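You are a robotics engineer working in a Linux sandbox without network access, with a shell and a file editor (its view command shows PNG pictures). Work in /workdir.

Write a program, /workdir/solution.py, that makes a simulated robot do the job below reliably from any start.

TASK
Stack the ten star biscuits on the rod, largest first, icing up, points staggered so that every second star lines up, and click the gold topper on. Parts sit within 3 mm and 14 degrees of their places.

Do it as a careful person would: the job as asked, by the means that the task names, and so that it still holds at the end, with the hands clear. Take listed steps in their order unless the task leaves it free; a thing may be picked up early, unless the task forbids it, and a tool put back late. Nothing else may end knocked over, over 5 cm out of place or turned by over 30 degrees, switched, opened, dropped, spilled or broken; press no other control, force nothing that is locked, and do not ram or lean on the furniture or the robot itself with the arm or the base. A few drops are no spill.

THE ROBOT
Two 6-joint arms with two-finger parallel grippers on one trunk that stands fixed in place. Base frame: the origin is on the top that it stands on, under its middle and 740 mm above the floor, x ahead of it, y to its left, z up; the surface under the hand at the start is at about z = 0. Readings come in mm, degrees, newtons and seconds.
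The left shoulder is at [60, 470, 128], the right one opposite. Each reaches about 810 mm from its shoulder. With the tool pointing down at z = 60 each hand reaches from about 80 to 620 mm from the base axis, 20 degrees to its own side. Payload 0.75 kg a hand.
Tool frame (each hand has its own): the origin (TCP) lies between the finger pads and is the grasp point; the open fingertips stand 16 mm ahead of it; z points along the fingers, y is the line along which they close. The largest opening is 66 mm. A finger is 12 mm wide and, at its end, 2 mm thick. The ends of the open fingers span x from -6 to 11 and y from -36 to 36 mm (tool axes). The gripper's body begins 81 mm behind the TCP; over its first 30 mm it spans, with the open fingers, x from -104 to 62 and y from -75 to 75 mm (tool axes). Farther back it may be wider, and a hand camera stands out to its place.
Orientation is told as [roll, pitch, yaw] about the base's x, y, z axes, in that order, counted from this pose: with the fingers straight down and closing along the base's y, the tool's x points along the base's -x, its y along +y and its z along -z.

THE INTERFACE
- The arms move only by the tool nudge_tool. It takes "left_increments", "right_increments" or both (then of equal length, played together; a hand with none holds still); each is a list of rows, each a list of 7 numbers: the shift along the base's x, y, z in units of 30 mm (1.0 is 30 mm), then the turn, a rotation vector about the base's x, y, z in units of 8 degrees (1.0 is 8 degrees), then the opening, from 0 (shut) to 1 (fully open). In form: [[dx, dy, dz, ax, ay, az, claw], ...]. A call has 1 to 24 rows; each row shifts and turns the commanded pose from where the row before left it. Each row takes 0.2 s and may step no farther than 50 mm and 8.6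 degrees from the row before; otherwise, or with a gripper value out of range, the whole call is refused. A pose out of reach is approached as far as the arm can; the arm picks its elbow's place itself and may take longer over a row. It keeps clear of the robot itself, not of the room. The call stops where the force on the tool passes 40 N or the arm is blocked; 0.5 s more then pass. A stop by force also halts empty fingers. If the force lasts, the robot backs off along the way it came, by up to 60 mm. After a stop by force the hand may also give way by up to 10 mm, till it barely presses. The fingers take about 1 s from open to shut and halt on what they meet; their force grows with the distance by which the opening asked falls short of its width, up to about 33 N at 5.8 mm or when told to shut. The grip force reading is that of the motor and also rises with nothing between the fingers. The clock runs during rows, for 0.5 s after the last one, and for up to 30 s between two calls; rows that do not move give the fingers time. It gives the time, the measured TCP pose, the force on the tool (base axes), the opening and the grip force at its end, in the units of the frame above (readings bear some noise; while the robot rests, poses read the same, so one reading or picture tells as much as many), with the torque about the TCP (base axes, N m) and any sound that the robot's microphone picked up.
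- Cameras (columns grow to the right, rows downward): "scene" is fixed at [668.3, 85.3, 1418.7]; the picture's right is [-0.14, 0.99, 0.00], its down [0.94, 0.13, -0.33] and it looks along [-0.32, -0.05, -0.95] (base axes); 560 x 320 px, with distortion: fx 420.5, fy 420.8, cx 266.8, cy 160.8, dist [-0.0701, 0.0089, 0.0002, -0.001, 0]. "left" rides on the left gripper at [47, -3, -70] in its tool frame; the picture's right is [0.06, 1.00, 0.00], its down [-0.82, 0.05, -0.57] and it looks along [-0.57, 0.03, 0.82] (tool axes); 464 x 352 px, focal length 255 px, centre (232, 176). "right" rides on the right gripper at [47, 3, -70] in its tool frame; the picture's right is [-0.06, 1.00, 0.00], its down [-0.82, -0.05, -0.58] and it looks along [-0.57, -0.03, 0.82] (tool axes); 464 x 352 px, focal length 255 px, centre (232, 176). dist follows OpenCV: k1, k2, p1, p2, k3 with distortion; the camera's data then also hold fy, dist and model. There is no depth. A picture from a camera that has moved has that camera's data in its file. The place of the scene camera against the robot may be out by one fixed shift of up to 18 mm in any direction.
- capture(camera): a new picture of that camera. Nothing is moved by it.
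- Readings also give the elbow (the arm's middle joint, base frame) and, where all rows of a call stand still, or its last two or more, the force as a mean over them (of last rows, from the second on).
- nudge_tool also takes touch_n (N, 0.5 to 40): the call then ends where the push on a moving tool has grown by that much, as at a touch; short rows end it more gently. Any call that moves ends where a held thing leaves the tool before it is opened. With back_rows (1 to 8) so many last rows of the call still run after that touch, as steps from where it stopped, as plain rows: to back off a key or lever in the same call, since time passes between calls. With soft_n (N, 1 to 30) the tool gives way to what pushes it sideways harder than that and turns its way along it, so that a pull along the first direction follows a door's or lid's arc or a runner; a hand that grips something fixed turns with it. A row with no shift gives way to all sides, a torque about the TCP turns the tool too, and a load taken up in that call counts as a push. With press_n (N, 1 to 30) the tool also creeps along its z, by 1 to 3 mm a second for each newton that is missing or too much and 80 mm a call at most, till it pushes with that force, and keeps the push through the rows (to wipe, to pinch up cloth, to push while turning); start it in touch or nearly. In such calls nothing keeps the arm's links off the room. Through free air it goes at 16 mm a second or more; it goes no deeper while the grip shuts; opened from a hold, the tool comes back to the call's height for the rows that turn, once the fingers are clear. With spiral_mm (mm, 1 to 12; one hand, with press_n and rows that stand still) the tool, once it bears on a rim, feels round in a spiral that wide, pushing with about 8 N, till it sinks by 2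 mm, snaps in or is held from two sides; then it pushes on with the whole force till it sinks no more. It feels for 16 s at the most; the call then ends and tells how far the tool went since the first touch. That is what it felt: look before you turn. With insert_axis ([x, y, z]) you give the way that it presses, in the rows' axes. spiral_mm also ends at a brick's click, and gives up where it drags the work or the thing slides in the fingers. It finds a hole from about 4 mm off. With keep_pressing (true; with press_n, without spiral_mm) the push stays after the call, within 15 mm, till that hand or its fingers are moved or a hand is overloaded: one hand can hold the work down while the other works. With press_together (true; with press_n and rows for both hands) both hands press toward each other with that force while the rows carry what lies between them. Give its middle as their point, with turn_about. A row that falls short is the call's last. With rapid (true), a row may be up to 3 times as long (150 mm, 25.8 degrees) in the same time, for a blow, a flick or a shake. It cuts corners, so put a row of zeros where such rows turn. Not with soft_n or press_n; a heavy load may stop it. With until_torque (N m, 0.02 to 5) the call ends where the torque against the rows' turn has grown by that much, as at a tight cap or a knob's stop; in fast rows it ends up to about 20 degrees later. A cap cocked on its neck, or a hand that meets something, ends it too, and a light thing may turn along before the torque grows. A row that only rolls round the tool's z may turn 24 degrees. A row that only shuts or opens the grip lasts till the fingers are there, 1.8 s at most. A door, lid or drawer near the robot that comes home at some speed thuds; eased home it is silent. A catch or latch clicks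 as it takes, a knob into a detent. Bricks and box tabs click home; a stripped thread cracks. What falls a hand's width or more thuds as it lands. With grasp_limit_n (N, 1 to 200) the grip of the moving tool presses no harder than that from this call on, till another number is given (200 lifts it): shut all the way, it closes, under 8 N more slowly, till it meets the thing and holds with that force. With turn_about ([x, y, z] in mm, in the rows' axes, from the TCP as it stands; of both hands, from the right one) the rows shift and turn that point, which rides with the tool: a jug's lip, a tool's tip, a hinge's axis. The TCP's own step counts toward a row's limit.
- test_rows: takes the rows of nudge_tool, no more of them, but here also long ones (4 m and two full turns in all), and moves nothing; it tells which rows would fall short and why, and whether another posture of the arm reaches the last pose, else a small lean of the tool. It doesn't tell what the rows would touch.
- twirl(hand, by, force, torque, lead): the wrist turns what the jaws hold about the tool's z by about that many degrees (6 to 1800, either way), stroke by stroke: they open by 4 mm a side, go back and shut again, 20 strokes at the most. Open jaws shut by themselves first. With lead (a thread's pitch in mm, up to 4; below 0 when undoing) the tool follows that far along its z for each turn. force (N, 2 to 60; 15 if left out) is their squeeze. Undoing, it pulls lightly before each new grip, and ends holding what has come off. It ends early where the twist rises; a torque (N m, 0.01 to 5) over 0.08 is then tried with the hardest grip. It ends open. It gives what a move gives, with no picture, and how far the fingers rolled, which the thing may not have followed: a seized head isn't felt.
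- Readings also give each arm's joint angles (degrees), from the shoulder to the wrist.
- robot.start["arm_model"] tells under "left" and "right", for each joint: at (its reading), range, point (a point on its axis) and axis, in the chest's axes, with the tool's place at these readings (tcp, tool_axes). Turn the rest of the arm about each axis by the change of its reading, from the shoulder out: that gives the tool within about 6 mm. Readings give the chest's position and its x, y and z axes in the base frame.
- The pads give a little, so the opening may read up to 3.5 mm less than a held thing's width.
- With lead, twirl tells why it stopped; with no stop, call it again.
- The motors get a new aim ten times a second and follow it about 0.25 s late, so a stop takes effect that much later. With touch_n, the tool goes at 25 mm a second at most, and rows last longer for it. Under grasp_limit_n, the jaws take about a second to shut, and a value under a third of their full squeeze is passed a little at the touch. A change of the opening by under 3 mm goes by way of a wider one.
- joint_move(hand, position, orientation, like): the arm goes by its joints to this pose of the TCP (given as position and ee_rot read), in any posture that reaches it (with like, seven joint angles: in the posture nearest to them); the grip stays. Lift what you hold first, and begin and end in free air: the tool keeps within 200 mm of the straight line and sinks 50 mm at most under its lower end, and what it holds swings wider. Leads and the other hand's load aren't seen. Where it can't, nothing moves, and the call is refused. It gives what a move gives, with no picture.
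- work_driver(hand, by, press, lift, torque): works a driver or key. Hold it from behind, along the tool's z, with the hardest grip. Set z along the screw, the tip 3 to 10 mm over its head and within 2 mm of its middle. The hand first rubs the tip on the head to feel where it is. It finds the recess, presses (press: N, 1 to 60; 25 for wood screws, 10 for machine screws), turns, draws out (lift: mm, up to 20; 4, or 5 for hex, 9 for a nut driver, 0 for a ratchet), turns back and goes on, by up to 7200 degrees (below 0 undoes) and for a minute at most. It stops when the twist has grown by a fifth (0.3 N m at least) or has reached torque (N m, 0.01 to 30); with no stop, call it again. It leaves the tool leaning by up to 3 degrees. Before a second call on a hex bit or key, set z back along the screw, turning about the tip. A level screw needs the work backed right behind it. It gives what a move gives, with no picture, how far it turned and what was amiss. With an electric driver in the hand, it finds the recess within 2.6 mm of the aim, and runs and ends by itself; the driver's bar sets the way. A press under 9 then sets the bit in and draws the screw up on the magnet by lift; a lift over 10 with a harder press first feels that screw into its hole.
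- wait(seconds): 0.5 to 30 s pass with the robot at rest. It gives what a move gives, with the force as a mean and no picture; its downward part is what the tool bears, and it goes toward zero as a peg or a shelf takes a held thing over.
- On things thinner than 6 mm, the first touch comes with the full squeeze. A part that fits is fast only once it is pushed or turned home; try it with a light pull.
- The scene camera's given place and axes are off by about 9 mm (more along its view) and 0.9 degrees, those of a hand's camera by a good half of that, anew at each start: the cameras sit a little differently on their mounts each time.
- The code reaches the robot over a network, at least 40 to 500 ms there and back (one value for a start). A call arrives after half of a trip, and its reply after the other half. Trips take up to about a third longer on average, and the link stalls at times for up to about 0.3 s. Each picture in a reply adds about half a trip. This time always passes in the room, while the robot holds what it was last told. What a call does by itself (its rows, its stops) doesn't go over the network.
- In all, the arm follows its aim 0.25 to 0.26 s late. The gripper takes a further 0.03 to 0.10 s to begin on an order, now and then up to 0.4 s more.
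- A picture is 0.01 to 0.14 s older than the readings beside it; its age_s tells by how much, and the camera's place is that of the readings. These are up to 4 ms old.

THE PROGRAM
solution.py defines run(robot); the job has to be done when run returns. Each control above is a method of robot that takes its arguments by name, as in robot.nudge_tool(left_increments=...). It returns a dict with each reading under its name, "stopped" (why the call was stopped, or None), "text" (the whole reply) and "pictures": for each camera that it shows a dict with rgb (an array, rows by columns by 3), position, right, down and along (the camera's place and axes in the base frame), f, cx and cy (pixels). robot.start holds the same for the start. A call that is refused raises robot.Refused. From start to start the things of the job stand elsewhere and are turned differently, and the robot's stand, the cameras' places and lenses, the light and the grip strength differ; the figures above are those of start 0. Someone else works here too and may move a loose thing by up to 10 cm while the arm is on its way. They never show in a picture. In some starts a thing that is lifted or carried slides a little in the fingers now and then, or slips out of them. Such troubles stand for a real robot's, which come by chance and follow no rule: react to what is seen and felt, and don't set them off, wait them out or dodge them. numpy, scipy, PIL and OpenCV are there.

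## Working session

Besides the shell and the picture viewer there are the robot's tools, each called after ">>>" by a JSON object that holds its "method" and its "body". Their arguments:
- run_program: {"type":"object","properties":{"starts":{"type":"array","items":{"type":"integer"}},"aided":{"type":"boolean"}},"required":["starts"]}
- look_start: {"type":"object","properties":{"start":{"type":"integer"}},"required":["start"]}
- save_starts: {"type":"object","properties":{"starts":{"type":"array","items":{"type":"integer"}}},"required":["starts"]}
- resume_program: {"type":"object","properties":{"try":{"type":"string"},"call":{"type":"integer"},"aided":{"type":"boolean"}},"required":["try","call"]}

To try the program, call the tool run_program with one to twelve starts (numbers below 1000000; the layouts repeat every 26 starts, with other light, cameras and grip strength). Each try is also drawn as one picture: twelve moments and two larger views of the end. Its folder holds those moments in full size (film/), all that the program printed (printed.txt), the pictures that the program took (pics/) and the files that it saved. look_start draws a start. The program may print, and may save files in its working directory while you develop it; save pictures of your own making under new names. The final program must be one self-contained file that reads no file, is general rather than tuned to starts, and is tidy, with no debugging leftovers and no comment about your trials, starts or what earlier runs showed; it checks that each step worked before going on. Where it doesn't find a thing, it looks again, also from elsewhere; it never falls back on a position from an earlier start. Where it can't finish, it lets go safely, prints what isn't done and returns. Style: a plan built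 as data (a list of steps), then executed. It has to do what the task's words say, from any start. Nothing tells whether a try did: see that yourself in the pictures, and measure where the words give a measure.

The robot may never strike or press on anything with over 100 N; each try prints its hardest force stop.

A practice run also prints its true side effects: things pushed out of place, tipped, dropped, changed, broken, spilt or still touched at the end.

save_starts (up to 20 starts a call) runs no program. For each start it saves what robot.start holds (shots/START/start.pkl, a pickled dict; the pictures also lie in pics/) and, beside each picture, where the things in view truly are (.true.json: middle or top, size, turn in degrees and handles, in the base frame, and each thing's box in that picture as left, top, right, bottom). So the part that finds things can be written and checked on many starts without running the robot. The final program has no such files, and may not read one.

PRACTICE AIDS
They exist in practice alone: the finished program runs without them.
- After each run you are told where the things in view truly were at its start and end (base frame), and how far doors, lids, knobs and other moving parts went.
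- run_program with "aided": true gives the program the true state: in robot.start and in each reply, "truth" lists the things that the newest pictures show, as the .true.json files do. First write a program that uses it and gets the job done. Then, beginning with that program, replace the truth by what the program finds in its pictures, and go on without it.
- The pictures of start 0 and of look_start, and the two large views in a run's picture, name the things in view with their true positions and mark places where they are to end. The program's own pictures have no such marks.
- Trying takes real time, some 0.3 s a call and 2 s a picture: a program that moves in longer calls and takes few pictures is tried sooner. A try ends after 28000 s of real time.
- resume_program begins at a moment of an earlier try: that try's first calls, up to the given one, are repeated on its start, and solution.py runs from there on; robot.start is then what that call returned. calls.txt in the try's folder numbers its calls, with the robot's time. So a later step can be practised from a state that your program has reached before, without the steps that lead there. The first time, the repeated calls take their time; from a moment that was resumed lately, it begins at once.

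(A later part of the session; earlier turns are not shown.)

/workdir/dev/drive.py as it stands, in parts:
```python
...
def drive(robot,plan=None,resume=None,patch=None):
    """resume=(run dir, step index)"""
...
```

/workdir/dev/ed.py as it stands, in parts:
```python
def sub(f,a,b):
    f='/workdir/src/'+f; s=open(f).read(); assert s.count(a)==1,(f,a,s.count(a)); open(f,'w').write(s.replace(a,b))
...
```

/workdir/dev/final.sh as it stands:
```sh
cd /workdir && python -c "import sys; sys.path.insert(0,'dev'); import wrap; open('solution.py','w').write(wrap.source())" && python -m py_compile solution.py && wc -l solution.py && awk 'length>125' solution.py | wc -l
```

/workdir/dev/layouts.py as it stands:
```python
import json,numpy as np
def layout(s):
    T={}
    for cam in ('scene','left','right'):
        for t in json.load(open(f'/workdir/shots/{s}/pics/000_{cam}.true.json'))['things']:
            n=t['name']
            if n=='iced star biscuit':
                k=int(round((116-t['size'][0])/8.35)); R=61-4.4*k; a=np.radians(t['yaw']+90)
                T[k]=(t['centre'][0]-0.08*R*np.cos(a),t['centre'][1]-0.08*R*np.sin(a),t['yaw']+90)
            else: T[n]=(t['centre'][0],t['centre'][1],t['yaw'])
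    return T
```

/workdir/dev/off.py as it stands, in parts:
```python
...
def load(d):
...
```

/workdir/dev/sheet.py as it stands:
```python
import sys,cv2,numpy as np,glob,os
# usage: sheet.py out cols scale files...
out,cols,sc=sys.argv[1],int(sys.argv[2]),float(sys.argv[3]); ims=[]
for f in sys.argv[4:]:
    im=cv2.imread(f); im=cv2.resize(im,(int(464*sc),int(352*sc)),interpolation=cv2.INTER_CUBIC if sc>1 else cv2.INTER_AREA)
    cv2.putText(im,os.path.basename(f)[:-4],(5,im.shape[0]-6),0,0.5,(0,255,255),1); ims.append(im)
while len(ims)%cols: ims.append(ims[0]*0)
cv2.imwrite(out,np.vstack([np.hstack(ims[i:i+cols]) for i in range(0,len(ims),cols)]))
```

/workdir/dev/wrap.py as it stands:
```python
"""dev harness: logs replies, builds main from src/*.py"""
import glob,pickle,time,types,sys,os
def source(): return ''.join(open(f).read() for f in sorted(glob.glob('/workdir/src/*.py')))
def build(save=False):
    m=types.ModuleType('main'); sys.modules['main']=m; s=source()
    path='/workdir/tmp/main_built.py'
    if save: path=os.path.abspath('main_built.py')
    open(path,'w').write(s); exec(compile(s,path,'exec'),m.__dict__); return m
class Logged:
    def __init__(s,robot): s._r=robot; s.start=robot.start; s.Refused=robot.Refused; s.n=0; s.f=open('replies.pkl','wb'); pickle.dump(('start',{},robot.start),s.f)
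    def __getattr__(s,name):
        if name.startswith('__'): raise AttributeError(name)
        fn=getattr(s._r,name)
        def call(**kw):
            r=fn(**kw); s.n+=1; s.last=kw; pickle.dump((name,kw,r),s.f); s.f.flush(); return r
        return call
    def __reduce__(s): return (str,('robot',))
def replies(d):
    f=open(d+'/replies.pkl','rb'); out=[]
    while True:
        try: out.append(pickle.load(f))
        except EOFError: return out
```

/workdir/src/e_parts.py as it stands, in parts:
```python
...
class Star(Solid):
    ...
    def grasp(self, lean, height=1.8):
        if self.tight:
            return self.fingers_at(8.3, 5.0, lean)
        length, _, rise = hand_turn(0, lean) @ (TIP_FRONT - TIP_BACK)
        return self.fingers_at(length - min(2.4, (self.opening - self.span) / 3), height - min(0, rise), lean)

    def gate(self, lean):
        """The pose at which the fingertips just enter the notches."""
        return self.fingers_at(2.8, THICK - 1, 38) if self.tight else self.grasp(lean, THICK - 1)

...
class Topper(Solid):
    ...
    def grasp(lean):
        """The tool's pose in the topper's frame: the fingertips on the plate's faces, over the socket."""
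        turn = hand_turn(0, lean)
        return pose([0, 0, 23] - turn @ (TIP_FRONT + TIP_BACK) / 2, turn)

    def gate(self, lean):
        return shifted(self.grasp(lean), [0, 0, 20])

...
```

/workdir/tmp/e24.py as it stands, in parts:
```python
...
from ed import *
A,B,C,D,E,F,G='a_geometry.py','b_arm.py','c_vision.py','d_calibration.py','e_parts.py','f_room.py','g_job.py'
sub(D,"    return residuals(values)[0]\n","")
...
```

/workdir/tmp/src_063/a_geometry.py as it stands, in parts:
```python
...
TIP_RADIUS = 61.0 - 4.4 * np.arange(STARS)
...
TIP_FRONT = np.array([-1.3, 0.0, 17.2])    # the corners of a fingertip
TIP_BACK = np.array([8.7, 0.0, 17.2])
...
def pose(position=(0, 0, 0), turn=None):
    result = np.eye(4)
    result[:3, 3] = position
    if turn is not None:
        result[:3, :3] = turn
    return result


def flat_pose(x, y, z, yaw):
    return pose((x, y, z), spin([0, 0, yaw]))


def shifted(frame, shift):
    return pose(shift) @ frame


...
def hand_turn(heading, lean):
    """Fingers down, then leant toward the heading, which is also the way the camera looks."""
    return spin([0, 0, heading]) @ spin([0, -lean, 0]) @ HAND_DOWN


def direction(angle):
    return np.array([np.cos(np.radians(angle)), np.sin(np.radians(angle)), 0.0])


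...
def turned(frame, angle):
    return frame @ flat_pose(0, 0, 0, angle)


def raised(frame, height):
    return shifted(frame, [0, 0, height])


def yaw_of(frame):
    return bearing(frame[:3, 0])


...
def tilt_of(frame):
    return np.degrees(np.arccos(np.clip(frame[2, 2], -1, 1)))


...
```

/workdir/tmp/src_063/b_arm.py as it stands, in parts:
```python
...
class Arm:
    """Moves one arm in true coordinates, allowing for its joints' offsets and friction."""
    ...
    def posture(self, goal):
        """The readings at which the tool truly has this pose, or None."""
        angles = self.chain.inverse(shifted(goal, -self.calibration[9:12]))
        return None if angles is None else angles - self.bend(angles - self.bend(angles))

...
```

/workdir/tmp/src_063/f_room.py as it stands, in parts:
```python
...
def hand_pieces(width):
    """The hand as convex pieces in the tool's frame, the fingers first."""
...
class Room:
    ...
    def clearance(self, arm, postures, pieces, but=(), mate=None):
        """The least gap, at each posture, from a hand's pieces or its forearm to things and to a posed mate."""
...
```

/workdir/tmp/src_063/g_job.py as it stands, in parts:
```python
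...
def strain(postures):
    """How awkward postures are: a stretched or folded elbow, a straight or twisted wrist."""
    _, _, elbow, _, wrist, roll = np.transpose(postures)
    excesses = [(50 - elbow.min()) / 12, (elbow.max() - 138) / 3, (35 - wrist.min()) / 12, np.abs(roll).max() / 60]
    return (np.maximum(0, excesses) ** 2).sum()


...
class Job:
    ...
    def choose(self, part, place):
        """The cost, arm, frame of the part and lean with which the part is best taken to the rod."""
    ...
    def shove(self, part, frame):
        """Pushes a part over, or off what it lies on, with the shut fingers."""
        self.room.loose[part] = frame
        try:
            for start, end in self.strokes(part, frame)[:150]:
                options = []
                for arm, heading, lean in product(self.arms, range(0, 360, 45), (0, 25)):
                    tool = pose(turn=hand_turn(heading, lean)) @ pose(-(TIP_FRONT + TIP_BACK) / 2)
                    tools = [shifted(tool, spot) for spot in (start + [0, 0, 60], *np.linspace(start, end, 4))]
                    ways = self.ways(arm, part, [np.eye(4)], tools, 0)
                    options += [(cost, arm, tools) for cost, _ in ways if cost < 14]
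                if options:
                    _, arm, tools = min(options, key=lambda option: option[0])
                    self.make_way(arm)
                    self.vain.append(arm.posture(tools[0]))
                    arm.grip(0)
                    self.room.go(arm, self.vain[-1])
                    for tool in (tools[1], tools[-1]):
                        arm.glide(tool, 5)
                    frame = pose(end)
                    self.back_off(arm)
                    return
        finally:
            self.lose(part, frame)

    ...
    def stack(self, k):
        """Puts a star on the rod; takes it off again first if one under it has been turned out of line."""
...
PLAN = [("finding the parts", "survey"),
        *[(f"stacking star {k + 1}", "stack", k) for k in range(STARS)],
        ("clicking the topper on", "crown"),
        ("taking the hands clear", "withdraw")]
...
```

View /workdir/runs/064_start155/film.png

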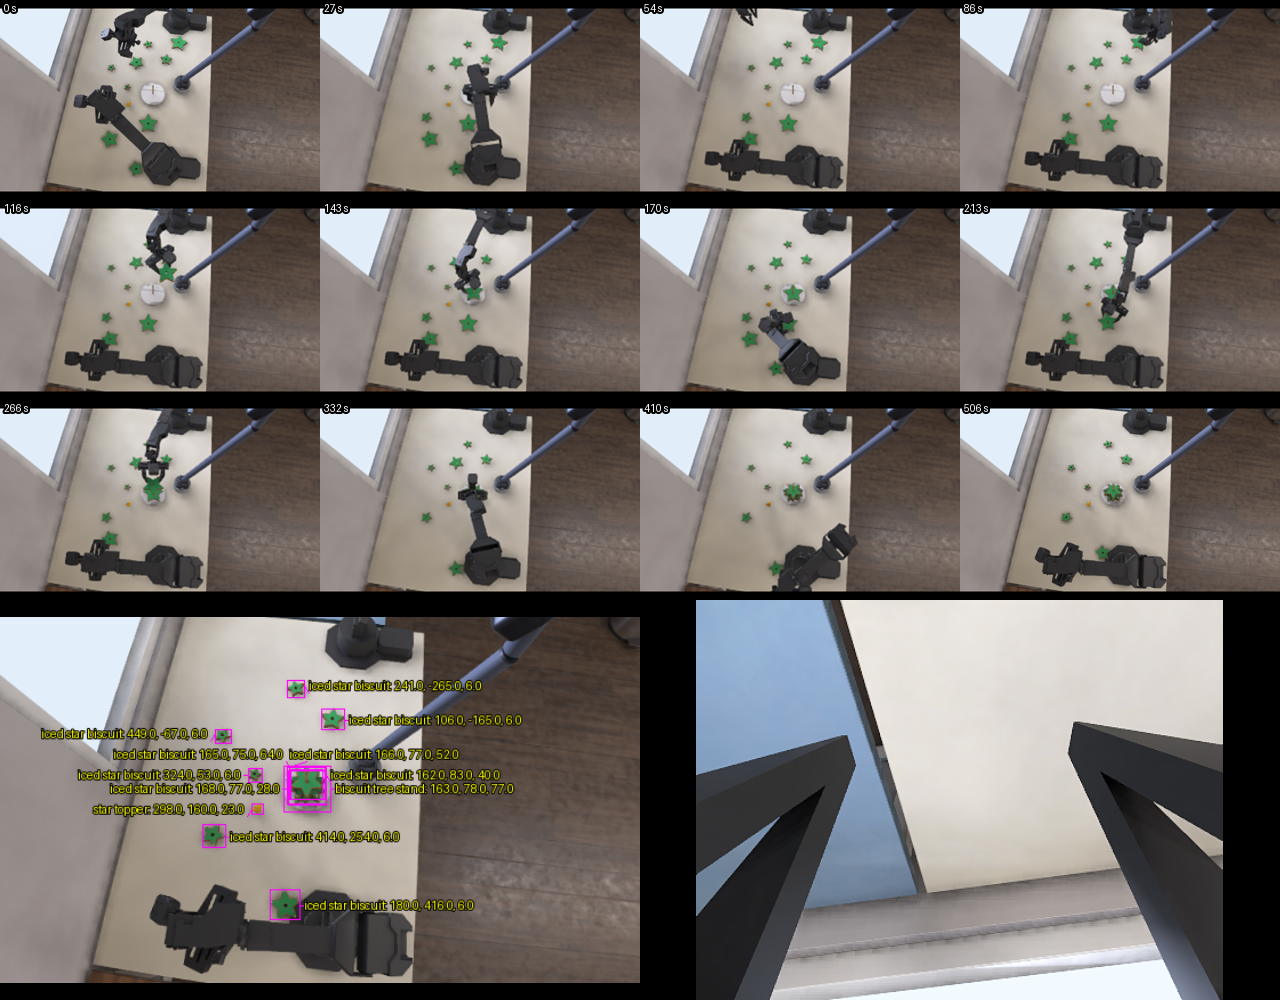

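```bash
cd /workdir && grep -h "stopped" runs/064_start161/log.txt runs/064_start149/log.txt | cut -c1-250; cat > tmp/nr.py <<'E'
import sys,time; sys.path.insert(0,'/workdir/dev')
from off import *
_,job=pickle.load(open('/workdir/runs/064_start155/ck99.pkl','rb')); star=job.stars[4]; arm=job.arms[0]
print(arm.chain.limits, arm.chain.shoulder, arm.calibration[:6]); job.vain=[]
place=job.last_seen[star]; print(place[:3,3],m.yaw_of(place))
for lean in (-36,-24,-12,0,12,18,24,30,36,42,48):
    o=[]
    for a in range(0,360,72):
        f=m.turned(place,a); tools=[m.raised(t,h) for t in (star.grasp(lean),star.gate(lean)) for h in (0,45)]
        lim=arm.chain.limits.copy(); arm.chain.limits=lim+[-40,40]
        ps=[arm.posture(f@t) for t in tools]; arm.chain.limits=lim
        if any(p is None for p in ps): o.append('-'); continue
        ps=np.array(ps); ok=all(arm.posture(f@t) is not None for t in tools)
        o.append('%s y%d sh%.0f el%.0f j4 %.0f w%.0f r%.0f gap%.0f'%('OK' if ok else 'no',m.yaw_of(f),ps[:,1].min(),ps[:,2].max(),np.abs(ps[:,3]).max(),ps[:,4].min(),np.abs(ps[:,5]).max(),job.room.clearance(arm,ps,m.hand_pieces(star.opening),[star]).min()))
    print(lean,' | '.join(o))
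E
timeout 200 python tmp/nr.py
```

```text
[156] TROUBLE the left arm was stopped: stopped in row 9 (left hand): the held thing left the tool; the commanded pose is now the measured one
[181] TROUBLE the left arm was stopped: stopped in row 8 (left hand): the held thing left the tool; the commanded pose is now the measured one
[[-175.  175.]
 [-104.   70.]
 [   2.  178.]
 [-175.  175.]
 [-105.  126.]
 [-175.  175.]] [ 60.  469.8 127.8] [-0.98 -0.35 -0.28  4.73 -0.31  1.56]
[178.57 417.92   0.  ] -4.740524442510188
-36 OK y-4 sh-5 el142 j4 2 w71 r6 gap-14 | OK y67 sh-20 el156 j4 26 w61 r34 gap-20 | - | - | OK y-76 sh-9 el146 j4 22 w67 r22 gap-25
-24 OK y-4 sh-16 el148 j4 1 w63 r8 gap-11 | OK y67 sh-29 el159 j4 21 w55 r48 gap-20 | - | OK y-148 sh-42 el166 j4 37 w50 r76 gap-49 | OK y-76 sh-20 el151 j4 19 w60 r28 gap-30
-12 OK y-4 sh-27 el155 j4 1 w55 r12 gap0 | OK y67 sh-36 el161 j4 11 w50 r68 gap-19 | - | OK y-148 sh-42 el164 j4 21 w45 r104 gap-40 | OK y-76 sh-30 el157 j4 15 w53 r39 gap-36
0 OK y-4 sh-39 el162 j4 5 w48 r19 gap-7 | OK y67 sh-38 el161 j4 5 w47 r93 gap-19 | OK y139 sh-36 el160 j4 5 w47 r163 gap-24 | OK y-148 sh-37 el160 j4 5 w47 r128 gap-33 | OK y-76 sh-39 el161 j4 5 w48 r56 gap-42
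12 - | OK y67 sh-34 el159 j4 19 w51 r121 gap-17 | no y139 sh-25 el153 j4 8 w55 r169 gap4 | OK y-148 sh-28 el155 j4 5 w53 r147 gap-29 | OK y-76 sh-44 el165 j4 11 w47 r86 gap-48
18 - | OK y67 sh-31 el158 j4 24 w54 r132 gap-17 | no y139 sh-19 el149 j4 8 w60 r170 gap18 | OK y-148 sh-24 el153 j4 8 w57 r153 gap-29 | OK y-76 sh-45 el166 j4 19 w49 r103 gap-50
24 - | OK y67 sh-27 el157 j4 28 w57 r140 gap-16 | no y139 sh-14 el146 j4 9 w64 r172 gap15 | OK y-148 sh-19 el150 j4 10 w61 r158 gap-25 | -
30 - | OK y67 sh-23 el155 j4 30 w60 r148 gap-16 | no y139 sh-9 el142 j4 9 w68 r173 gap9 | OK y-148 sh-14 el147 j4 11 w65 r162 gap-22 | -
36 - | OK y67 sh-18 el153 j4 32 w64 r153 gap-15 | no y139 sh-4 el139 j4 10 w73 r173 gap10 | OK y-148 sh-9 el145 j4 12 w69 r165 gap-19 | -
42 - | OK y67 sh-12 el151 j4 33 w67 r158 gap-15 | no y139 sh1 el136 j4 10 w77 r174 gap4 | OK y-148 sh-4 el142 j4 13 w73 r167 gap-16 | OK y-76 sh-30 el166 j4 35 w61 r156 gap-58
48 - | OK y67 sh-7 el149 j4 34 w70 r162 gap-15 | no y139 sh6 el133 j4 10 w81 r174 gap-0 | OK y-148 sh1 el139 j4 14 w76 r169 gap-14 | OK y-76 sh-24 el165 j4 36 w63 r164 gap-58
```

```bash
cd /workdir && python - <<'E'
import sys; sys.path.insert(0,'dev')
from ed import *
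sub('g_job.py','''range(0, 360, 45), (0, 25)):
                    tool = pose(turn=hand_turn(heading, lean)) @ pose(-(TIP_FRONT + TIP_BACK) / 2)''','''range(0, 360, 45), (0, 25, -35)):
                    tool = pose([0, 0, abs(lean) / 25], hand_turn(heading, lean)) @ pose(-(TIP_FRONT + TIP_BACK) / 2)''')
sub('g_job.py','''options += [(cost, arm, tools) for cost, _ in ways if cost < 14]''','''options += [(cost + 8 * (lean < 0), arm, tools) for cost, _ in ways if cost < 14]''')
E
cat > tmp/nr2.py <<'E'
import sys,time; sys.path.insert(0,'/workdir/dev')
from off import *
rng=np.random.default_rng(int(sys.argv[1]))
log=[]
m.Arm.grip=lambda a,w,**o:(setattr(a,'width',w),setattr(a,'claw',w/66))
def follow(a,ps): a.angles=np.array(ps[-1]); log.append((a,a.tool(),np.array(ps)[:,2].max()))
m.Arm.follow=follow
cases=[(4,0,129,23.6,-4.7)]+[(k,int(rng.integers(2)),100+m.TIP_RADIUS[k]*.7+d,rng.uniform(-20,100),rng.uniform(0,72)) for k in (0,1,3,5,7,9) for d in (0,10,25)]
for k,side,r,az,yaw in cases:
    _,job=pickle.load(open('/workdir/runs/064_start155/ck99.pkl','rb')); job.vain=[]; job.room.stack={s:f for s,f in job.room.stack.items() if s.k<k}
    for j in range(k): job.room.loose.pop(job.stars[j],None); job.room.stack[job.stars[j]]=m.flat_pose(*job.room.tip[:2],22+12*j,36*j)
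    star=job.stars[k]; job.room.loose.pop(star,None); arm=job.arms[side]
    f=m.flat_pose(*(arm.chain.shoulder+r*m.direction(arm.chain.sense*az))[:2],0,yaw)
    c=job.choose(star,f); log.clear(); t=time.process_time()
    try: job.shove(star,f); e=''
    except m.Trouble as x: e=x
    end=job.last_seen[star]
    print(k,side,'r%.0f az%.0f'%(r,az),'pick %.0f'%c[0],c[3],'| shove',e,*(['lean %.0f elbow %.0f to r%.0f'%(m.tilt_of(log[-3][1]@m.pose(turn=m.HAND_DOWN)),max(l[2] for l in log),np.linalg.norm((end[:3,3]-arm.chain.shoulder)[:2]))] if len(log)>2 else ['NONE']),'%.0fs'%(time.process_time()-t),flush=True)
E
(timeout 280 python tmp/nr2.py 1 > tmp/d1.txt 2>&1 & timeout 280 python tmp/nr2.py 2 > tmp/d2.txt 2>&1; wait); cat tmp/d1.txt tmp/d2.txt; cat dev/drive.py | head -60; grep -n "=== step" runs/064_start155/log.txt
```

```text
4 0 r129 az24 pick inf None | shove  NONE 12s
0 0 r143 az94 pick inf None | shove  lean 35 elbow 137 to r175 8s
0 1 r153 az94 pick 13 27 | shove  lean 35 elbow 136 to r175 1s
0 1 r168 az79 pick 11 27 | shove  lean 35 elbow 137 to r191 0s
1 0 r140 az46 pick 1061 -12 | shove  lean 35 elbow 137 to r179 8s
1 1 r150 az45 pick 18 42 | shove  lean 35 elbow 137 to r189 0s
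1 1 r165 az75 pick 9 36 | shove  lean 35 elbow 137 to r184 0s
3 0 r133 az-4 pick inf None | shove  lean 35 elbow 139 to r163 2s
3 0 r143 az4 pick 56 -12 | shove  lean 35 elbow 139 to r203 0s
3 0 r158 az14 pick 11 36 | shove  lean 35 elbow 135 to r209 0s
5 1 r127 az98 pick inf None | shove  lean 35 elbow 140 to r150 9s
5 0 r137 az45 pick 15 24 | shove  lean 35 elbow 140 to r189 3s
5 1 r152 az-1 pick 10 30 | shove  lean 35 elbow 137 to r201 0s
7 0 r121 az-6 pick inf None | shove  NONE 12s
7 1 r131 az73 pick inf None | shove  lean 35 elbow 140 to r182 5s
7 1 r146 az-15 pick 1038 -12 | shove  lean 35 elbow 138 to r173 0s
9 1 r115 az35 pick inf None | shove  NONE 12s
9 0 r125 az82 pick inf None | shove  NONE 13s
9 1 r140 az11 pick 22 42 | shove  lean 35 elbow 140 to r196 0s
4 0 r129 az24 pick inf None | shove  NONE 12s
0 1 r143 az16 pick inf None | shove  lean 35 elbow 138 to r170 6s
0 0 r153 az-9 pick 23 27 | shove  lean 35 elbow 138 to r219 0s
0 1 r168 az3 pick 11 27 | shove  lean 35 elbow 138 to r227 0s
1 1 r140 az13 pick inf None | shove  lean 35 elbow 139 to r163 2s
1 0 r150 az-2 pick 16 42 | shove  lean 35 elbow 137 to r204 0s
1 1 r165 az60 pick 10 36 | shove  lean 35 elbow 140 to r190 0s
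3 0 r133 az96 pick 23 24 | shove  lean 35 elbow 139 to r160 8s
3 1 r143 az27 pick 37 12 | shove  lean 35 elbow 140 to r159 1s
3 0 r158 az41 pick 12 36 | shove  lean 35 elbow 138 to r206 1s
5 0 r127 az73 pick inf None | shove  NONE 12s
5 1 r137 az37 pick 20 18 | shove  lean 35 elbow 138 to r157 6s
5 1 r152 az-7 pick 15 18 | shove  lean 35 elbow 137 to r192 0s
7 1 r121 az86 pick inf None | shove  NONE 12s
7 0 r131 az82 pick 37 12 | shove  lean 35 elbow 139 to r171 6s
7 0 r146 az42 pick 16 18 | shove  lean 35 elbow 139 to r206 1s
9 0 r115 az83 pick inf None | shove  NONE 13s
9 0 r125 az54 pick inf None | shove  NONE 12s
9 1 r140 az40 pick 14 24 | shove  lean 35 elbow 138 to r178 3s
"""dev driver: logging + checkpoints around the real program"""
import os; os.environ.setdefault('OMP_NUM_THREADS','1')
import sys,pickle,functools,traceback,time,numpy as np
import wrap
np.set_printoptions(precision=2,suppress=True,linewidth=200)
QUIET=[0]
def instrument(m,robot,out):
    def log(*a): print(f'[{robot.n}]',*a,file=out); out.flush()
    def brief(F): return np.r_[F[:3,3],m.spin_of(F[:3,:3]@m.spin([0,0,-m.bearing(F[:3,0])]))[:2],m.bearing(F[:3,0])]
    def after(obj,name,fn):
        f=getattr(obj,name)
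        @functools.wraps(f)
        def g(*a,**k):
            r=f(*a,**k)
            try: fn(r,*a,**k)
            except Exception as e: log('logfail',name,repr(e))
            return r
        setattr(obj,name,g)
    def loc(r,shape,views,*a,**k):
        v=views[-1]; H=np.linalg.inv(next((x.tool() for x in m.JOB.arms if x.part is shape),v.tool))@r[0]; lev=m.hand_turn(0,24)
        log('  locate',shape.name,brief(r[0]).round(1),'%.2f'%r[1],'in hand',brief(m.pose((0,0,0),lev)@H).round(1),'w',v.width)
    after(m,'locate',loc)
    after(m,'fit_rod',lambda r,views,g,*a,**k:log('  rod',r[0],'share',r[1]))
    def err(arm,goal):
        T=arm.tool();p=arm.held[:3,3] if arm.part else m.TIP_FRONT;B=m.spin([0,0,-m.bearing(-goal[:3,0])])
        return np.r_[B@(m.carry(T,p)-m.carry(goal,p)),B@m.difference(T,goal)[3:]]
    after(m.Arm,'glide',lambda r,arm,goal,*a,**k:log(' glide z=%.1f'%goal[2,3],'err',err(arm,goal).round(1),'F',np.array(arm.reply[arm.side+'_wrist_force'])))
    def err2(arm,goal,p):
        B=m.spin([0,0,-m.bearing(-goal[:3,0])]); e=-arm.miss(goal,p); return np.r_[B@e[:3],B@e[3:]].round(1)
    after(m.Arm,'centre',lambda r,arm,goal,p,*a,**k:log(' centre','err',err2(arm,goal,p),'q',arm.angles.round(0)))
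    after(m.Arm,'plunge',lambda r,arm,goal,p,d:log(' plunge %.1f'%d,'err',err2(arm,goal,p),'F',np.array(arm.reply[arm.side+'_wrist_force'])))
    after(m.Arm,'grip',lambda r,arm,w,**k:log(' grip %.1f'%w,'->',arm.width,arm.reply[arm.side+'_grip_force']))
    def ch(r,job,part,*a,**k): r[1] and log('choose',part.name,r[1].side,brief(r[2]),'lean',r[3],'cost %.1f'%r[0])
    after(m.Job,'choose',ch)
    after(m.Job,'probe',lambda r,job,arm,g:log('PROBE',arm.part.name,arm.side,r))
    after(m.Job,'line_up',lambda r,job,arm:log('LINEUP',job.room.tip,job.misses[arm.part]))
    after(m.Job,'straighten',lambda r,job,arm,*a:log('STRAIGHTEN',m.lean_of(arm.held).round(1),a))
    after(m.Arm,'read',lambda r,arm,reply:reply.get('heard') and log('HEARD',reply['heard']))
    after(m.Job,'post_witness',lambda r,job,arm,yaw:log('LINEUP',job.room.tip,'witness',job.witness and (job.witness.tool()[:3,3].round(),brief(job.witness.tool())[5].round()),yaw))
    after(m,'find_stray',lambda r,star,views:log('  stray',star.name,len(views),None if r is None else (m.carry(r,[0,0,6]).round(),round(m.tilt_of(r)))))
    after(m.Job,'shove',lambda r,job,star,f:log('SHOVED',star.name,job.last_seen[star][:3,3].round()))
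    after(m,'fit_stub',lambda r,views,g:log('  stub',r))
    fol=m.Arm.follow; rec=open('follow.pkl','wb')
    def follow(arm,postures,**k):
        b,l=arm.angles.copy(),arm.lag.copy(); fol(arm,postures,**k)
        rows=robot.last.get(arm.side+'_increments'); pickle.dump(dict(n=robot.n,side=arm.side,before=b,lag=l,path=np.array(postures),after=arm.angles,lag2=arm.lag,F=np.array(arm.reply[arm.side+'_wrist_force']),load=arm.chain.load(b),held=bool(arm.part)),rec); rec.flush()
    m.Arm.follow=follow
    for name in ('survey','stack','crown','withdraw','recover'):
        def w(f):
            def g(*a,**k):
                try: return f(*a,**k)
                except m.Trouble: raise
                except Exception: log('BUG',traceback.format_exc()); print('BUG'); raise
            return g
        setattr(m.Job,name,w(getattr(m.Job,name)))
    init=m.Trouble.__init__
    def ti(s,*a): init(s,*a); log('TROUBLE',*a); print(robot.n,str(a[0])[:40]) if QUIET[0]<6 else None; QUIET[0]+=1
    m.Trouble.__init__=ti
    return log
def drive(robot,plan=None,resume=None,patch=None):
1:[0] === step 0 survey []
6:[52] === step 1 stack [0]
69:[113] === step 2 stack [1]
163:[199] === step 3 stack [2]
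203:[235] === step 4 stack [3]
259:[286] === step 5 stack [4]
```

```bash
cd /workdir && sed -i 's/self.strokes(part, frame)\[:150\]/self.strokes(part, frame)[:220]/' src/g_job.py; sed -i 's/^for k,side,r,az,yaw in cases:/for k,side,r,az,yaw in [c for c in cases if c[2]<132]:/' tmp/nr2.py; (timeout 280 python tmp/nr2.py 1 > tmp/d1.txt 2>&1 & timeout 280 python tmp/nr2.py 2 > tmp/d2.txt 2>&1; wait); cat tmp/d1.txt tmp/d2.txt; sed -n '60,$p' dev/drive.py; sed -n '294,306p' runs/064_start155/calls.txt; tail -2 runs/064_start155/calls.txt
```

```text
4 0 r129 az24 pick inf None | shove  NONE 18s
5 1 r127 az98 pick inf None | shove  lean 35 elbow 140 to r150 9s
7 0 r121 az-6 pick inf None | shove  NONE 17s
7 1 r131 az73 pick inf None | shove  lean 35 elbow 140 to r182 5s
9 1 r115 az35 pick inf None | shove  NONE 19s
9 0 r125 az82 pick inf None | shove  NONE 20s
4 0 r129 az24 pick inf None | shove  NONE 18s
5 0 r127 az73 pick inf None | shove  NONE 18s
7 1 r121 az86 pick inf None | shove  NONE 18s
7 0 r131 az82 pick 37 12 | shove  lean 35 elbow 139 to r171 6s
9 0 r115 az83 pick inf None | shove  NONE 18s
9 0 r125 az54 pick inf None | shove  NONE 19s
def drive(robot,plan=None,resume=None,patch=None):
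    """resume=(run dir, step index)"""
    m=wrap.build(True); robot=wrap.Logged(robot); out=open('log.txt','w'); log=instrument(m,robot,out); m.log=log
    if patch: patch(m)
    first=0
    if resume:
        first=resume[1]; robot.n,job=pickle.load(open(f'/workdir/runs/{resume[0]}/ck{first}.pkl','rb')); job.robot=robot
        for a in job.arms: a.robot=robot; pass
        for st in job.stars: st.__init__(st.k)
        job.arms[0].mate,job.arms[1].mate=job.arms[::-1]
        for key,val in dict(last_seen={},misses=m.Counter(),witness=None,searches=m.Counter(),vain=[]).items(): vars(job).setdefault(key,val)
    else: job=m.Job(robot)
    m.JOB=job
    for i,(step,*args) in list(enumerate(plan(m) if plan else [p[1:] for p in m.PLAN]))[first:]:
        pickle.dump((robot.n,job),open(f'ck{i}.pkl','wb')); log('=== step',i,step if isinstance(step,str) else '',args)
        try:
            if callable(step): step(job,*args)
            elif hasattr(job,'attempt'):
                t=job.attempt(step,*args)
                if t: print('gave up at',step,args,repr(t)); break
            else: getattr(job,step)(*args)
        except Exception as e:
            traceback.print_exc(file=out); print('failed at',step,args,repr(e)); break
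    pickle.dump((robot.n,job),open(f'ck99.pkl','wb'))
    out.close()
294 423.5 s capture
295 425.3 s nudge_tool
296 427.2 s nudge_tool
297 431.8 s nudge_tool
298 431.9 s capture
299 433.3 s nudge_tool
300 433.3 s capture
301 434.7 s nudge_tool
302 434.8 s capture
303 437.6 s nudge_tool
304 437.7 s capture
305 450.8 s nudge_tool
306 450.8 s capture
329 506.3 s nudge_tool
330 506.3 s capture
```

```bash
cd /workdir && cat > tmp/nr3.py <<'E'
import sys,time; sys.path.insert(0,'/workdir/dev')
from off import *
_,job=pickle.load(open('/workdir/runs/064_start155/ck99.pkl','rb')); star=job.stars[4]; arm=job.arms[0]
for lean in (-45,-35,-25,-15,25,40):
  for r in (115,120,125,130,140):
    o=[]
    for dh in (0,20):
        tool=m.pose([0,0,5.4],m.hand_turn(-24+dh+(160 if lean>0 else 0)*(1 if dh==0 else .75),lean))@m.pose(-(m.TIP_FRONT+m.TIP_BACK)/2)
        p=arm.posture(m.shifted(tool,arm.chain.shoulder*[1,1,0]+r*m.direction(-24)))
        o.append('-' if p is None else 'el%.0f strain %.0f gaps %s'%(p[2],m.strain([p]),[int(job.room.clearance(arm,[p],[pc],[star])[0]) for pc in m.hand_pieces(0)]))
    print(lean,r,*o)
E
timeout 100 python tmp/nr3.py; python dev/sheet.py tmp/a.png 3 1.2 $(ls runs/064_start155/pics/*.png | sort -t/ -k4 -n | tail -4) $(ls runs/064_start155/pics/*.png | sort -t/ -k4 -n | sed -n '23,24p')
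```

```text
-45 115 el137 strain 0 gaps [-18, -18, 76, 46, 58, 106] el138 strain 0 gaps [-22, -24, 71, 39, 90, 101]
-45 120 el136 strain 0 gaps [-13, -13, 79, 50, 53, 109] el137 strain 0 gaps [-18, -20, 74, 43, 88, 104]
-45 125 el135 strain 0 gaps [-9, -9, 83, 55, 49, 113] el136 strain 0 gaps [-14, -16, 78, 48, 86, 108]
-45 130 el134 strain 0 gaps [-5, -5, 86, 60, 44, 116] el135 strain 0 gaps [-10, -12, 81, 53, 85, 111]
-45 140 el132 strain 0 gaps [3, 3, 94, 70, 34, 124] el133 strain 0 gaps [-2, -4, 88, 62, 81, 109]
-35 115 el142 strain 2 gaps [-8, -8, 61, 42, 77, 91] el143 strain 3 gaps [-13, -14, 57, 36, 90, 87]
-35 120 el141 strain 1 gaps [-3, -3, 64, 47, 74, 94] el142 strain 2 gaps [-8, -10, 60, 40, 88, 90]
-35 125 el140 strain 1 gaps [1, 1, 67, 52, 72, 97] el141 strain 1 gaps [-4, -6, 62, 44, 86, 92]
-35 130 el139 strain 0 gaps [5, 5, 70, 56, 70, 100] el140 strain 1 gaps [0, -1, 65, 49, 85, 95]
-35 140 el137 strain 0 gaps [14, 14, 75, 66, 65, 105] el138 strain 0 gaps [8, 6, 71, 58, 81, 101]
-25 115 el148 strain 11 gaps [-1, -1, 44, 35, 117, 74] el149 strain 12 gaps [-6, -8, 41, 29, 103, 71]
-25 120 el147 strain 9 gaps [3, 3, 46, 40, 114, 76] el148 strain 10 gaps [-2, -3, 43, 33, 100, 73]
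-25 125 el146 strain 7 gaps [8, 8, 48, 44, 110, 78] el147 strain 8 gaps [2, 0, 45, 38, 97, 75]
-25 130 el145 strain 5 gaps [13, 13, 51, 49, 107, 81] el146 strain 7 gaps [6, 5, 47, 42, 94, 77]
-25 140 el143 strain 3 gaps [22, 22, 55, 58, 101, 85] el144 strain 4 gaps [16, 14, 51, 50, 88, 81]
-15 115 el153 strain 27 gaps [1, 1, 26, 25, 118, 56] el154 strain 28 gaps [-3, -5, 24, 20, 113, 54]
-15 120 el153 strain 24 gaps [6, 6, 27, 29, 122, 57] el153 strain 25 gaps [0, 0, 25, 24, 116, 55]
-15 125 el152 strain 21 gaps [11, 11, 28, 33, 126, 58] el152 strain 22 gaps [5, 4, 26, 27, 116, 56]
-15 130 el151 strain 18 gaps [16, 16, 30, 37, 129, 60] el151 strain 19 gaps [10, 8, 28, 31, 114, 58]
-15 140 el149 strain 13 gaps [26, 26, 32, 45, 133, 62] el149 strain 14 gaps [19, 18, 30, 39, 110, 60]
25 115 - el151 strain 27 gaps [-24, -19, 33, 69, 35, 63]
25 120 - el150 strain 24 gaps [-21, -15, 34, 72, 35, 64]
25 125 - el149 strain 22 gaps [-17, -11, 36, 76, 35, 66]
25 130 - el148 strain 19 gaps [-13, -7, 38, 80, 36, 68]
25 140 - el147 strain 15 gaps [-6, 0, 41, 87, 36, 71]
40 115 - -
40 120 - -
40 125 - -
40 130 - el141 strain 9 gaps [-5, -14, 59, 83, 61, 89]
40 140 - el139 strain 8 gaps [2, -7, 64, 90, 63, 94]
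```

View /workdir/tmp/a.png

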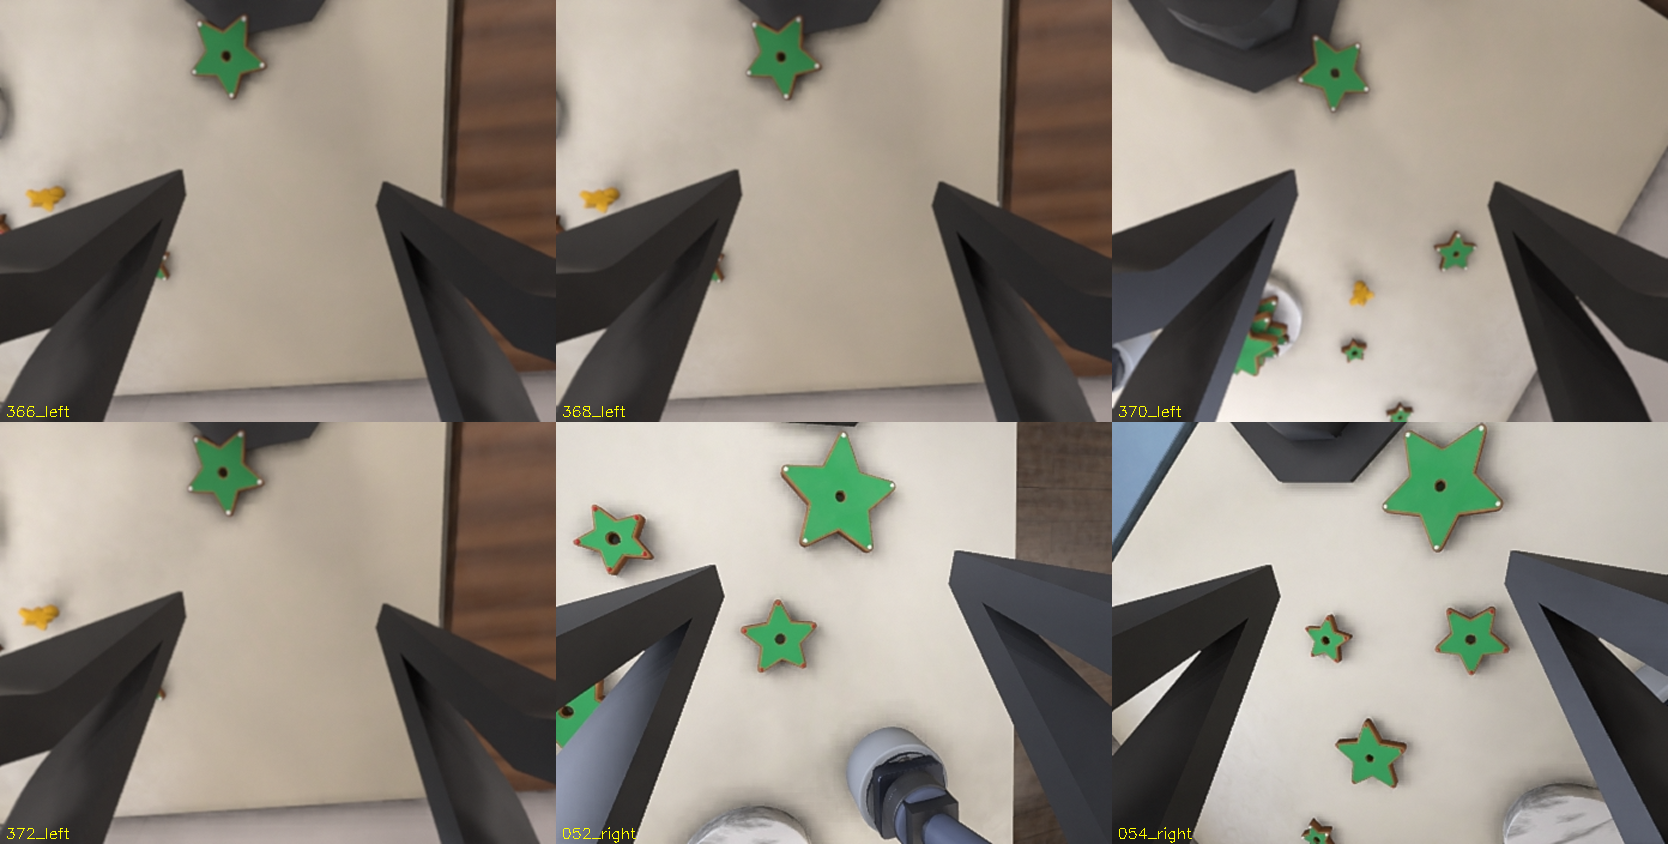

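```bash
cd /workdir && sed -i 's/self.strokes(part, frame)\[:220\]/self.strokes(part, frame)[:180]/; s/range(0, 360, 45), (0, 25, -35))/range(0, 360, 30), (0, 25, -27))/' src/g_job.py; (timeout 100 python tmp/nr2.py 1 > tmp/d1.txt 2>&1 & timeout 100 python tmp/nr2.py 2 > tmp/d2.txt 2>&1; wait); cat tmp/d1.txt tmp/d2.txt; mkdir -p tmp/ck155; cp runs/064_start155/ck99.pkl tmp/ck155/ck5.pkl
cat > solution.py <<'E'
import sys; sys.path.insert(0,'/workdir/dev'); import drive
def run(robot): drive.drive(robot,plan=lambda m:[p[1:] for p in m.PLAN[:6]],resume=('../tmp/ck155',5))
E
```

```text
4 0 r129 az24 pick inf None | shove  lean 27 elbow 144 to r155 10s
5 1 r127 az98 pick inf None | shove  lean 27 elbow 144 to r150 15s
7 0 r121 az-6 pick inf None | shove  lean 27 elbow 146 to r145 10s
7 1 r131 az73 pick inf None | shove  lean 27 elbow 144 to r182 8s
9 1 r115 az35 pick inf None | shove  NONE 23s
9 0 r125 az82 pick inf None | shove  lean 27 elbow 145 to r162 10s
4 0 r129 az24 pick inf None | shove  lean 27 elbow 144 to r155 10s
5 0 r127 az73 pick inf None | shove  lean 27 elbow 146 to r182 9s
7 1 r121 az86 pick inf None | shove  lean 27 elbow 145 to r158 9s
7 0 r131 az82 pick 37 12 | shove  lean 27 elbow 146 to r189 4s
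9 0 r115 az83 pick inf None | shove  NONE 23s
9 0 r125 az54 pick inf None | shove  lean 27 elbow 145 to r161 12s
```

>>> {"method": "resume_program", "body": {"try": "064_start155", "call": 330, "aided": true}}

```text
start 155: the program ran to its end; ended at 602 s after 56 calls; force stops 0; side effects: none; picture: runs/065_start155/film.png
truly, at the start (base frame, mm): biscuit tree stand middle [165.0, 78.0, 77.0], turned -95.0 degrees; iced star biscuit middle [34.0, -299.0, 6.0], turned 101.0 degrees; iced star biscuit middle [172.0, 261.0, 6.0], turned -30.0 degrees; iced star biscuit middle [376.0, 371.0, 6.0], turned -84.0 degrees; iced star biscuit middle [297.0, -123.0, 6.0], turned -143.0 degrees; iced star biscuit middle [204.0, 504.0, 6.0], turned -160.0 degrees; iced star biscuit middle [106.0, -165.0, 6.0], turned 107.0 degrees; iced star biscuit middle [414.0, 254.0, 6.0], turned 19.0 degrees; iced star biscuit middle [241.0, -265.0, 6.0], turned -158.0 degrees; iced star biscuit middle [449.0, -67.0, 6.0], turned -126.0 degrees; iced star biscuit middle [324.0, 53.0, 6.0], turned 24.0 degrees; star topper middle [298.0, 160.0, 23.0], turned -141.0 degrees
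truly, at the end (base frame, mm): biscuit tree stand middle [162.0, 78.0, 77.0], turned -92.0 degrees; iced star biscuit middle [168.0, 77.0, 28.0], turned -99.0 degrees; iced star biscuit middle [162.0, 83.0, 40.0], turned 3.0 degrees; iced star biscuit middle [166.0, 77.0, 52.0], turned -102.0 degrees; iced star biscuit middle [166.0, 75.0, 64.0], turned -138.0 degrees; iced star biscuit middle [165.0, 82.0, 76.0], turned -30.0 degrees; iced star biscuit middle [106.0, -165.0, 6.0], turned 107.0 degrees; iced star biscuit middle [414.0, 254.0, 6.0], turned 19.0 degrees; iced star biscuit middle [241.0, -265.0, 6.0], turned -158.0 degrees; iced star biscuit middle [449.0, -67.0, 6.0], turned -126.0 degrees; iced star biscuit middle [324.0, 53.0, 6.0], turned 24.0 degrees; star topper middle [298.0, 160.0, 23.0], turned -141.0 degrees
332 no arm reaches star 5
343 star 5 did not lie flat and free
```

```bash
cd /workdir && grep -n -B6 SHOVED runs/065_start155/log.txt | cut -c1-150; grep -c BUG runs/064_*/log.txt | tr '\n' ' '; bash dev/final.sh; awk 'length>120' solution.py; grep -n "workdir\|open(\|pickle\|print(" solution.py; cp solution.py tmp/final_066.py; rm -rf tmp/src_066; cp -r src tmp/src_066
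```

```text
3-[336]   stray star 5 2 (array([179., 419.,   8.]), 2)
4-[337]  grip 0.0 -> 0.0 25.6
5-[339]  glide z=19.3 err [-1.7 -1.9  2.8  0.3  0.4  0.5] F [2.5 0.7 6.3]
6-[341]  glide z=19.3 err [ 0.9  4.3 -0.7  0.6 -0.5 -0.7] F [-0.7 12.2 16.7]
7-[342]  glide z=34.7 err [ 2.  -2.8 -0.9 -0.4 -0.4  0.1] F [-0.8  0.5 -8.9]
8-[343]  glide z=74.2 err [ 0.  -0.9  0.9  0.1  0.1  0.1] F [-0.8 -1.6 -8.6]
9:[343] SHOVED star 5 [129. 331.   5.]
runs/064_start149/log.txt:0 runs/064_start151/log.txt:0 runs/064_start152/log.txt:0 runs/064_start153/log.txt:0 runs/064_start155/log.txt:0 runs/064_start156/log.txt:0 runs/064_start157/log.txt:0 runs/064_start161/log.txt:0 runs/064_start164/log.txt:0 runs/064_start168/log.txt:0 2167 solution.py
0
2166:            print(f"Stopped: {trouble}. Not done: {', '.join(name for name, *_ in PLAN[index:])}.")
```

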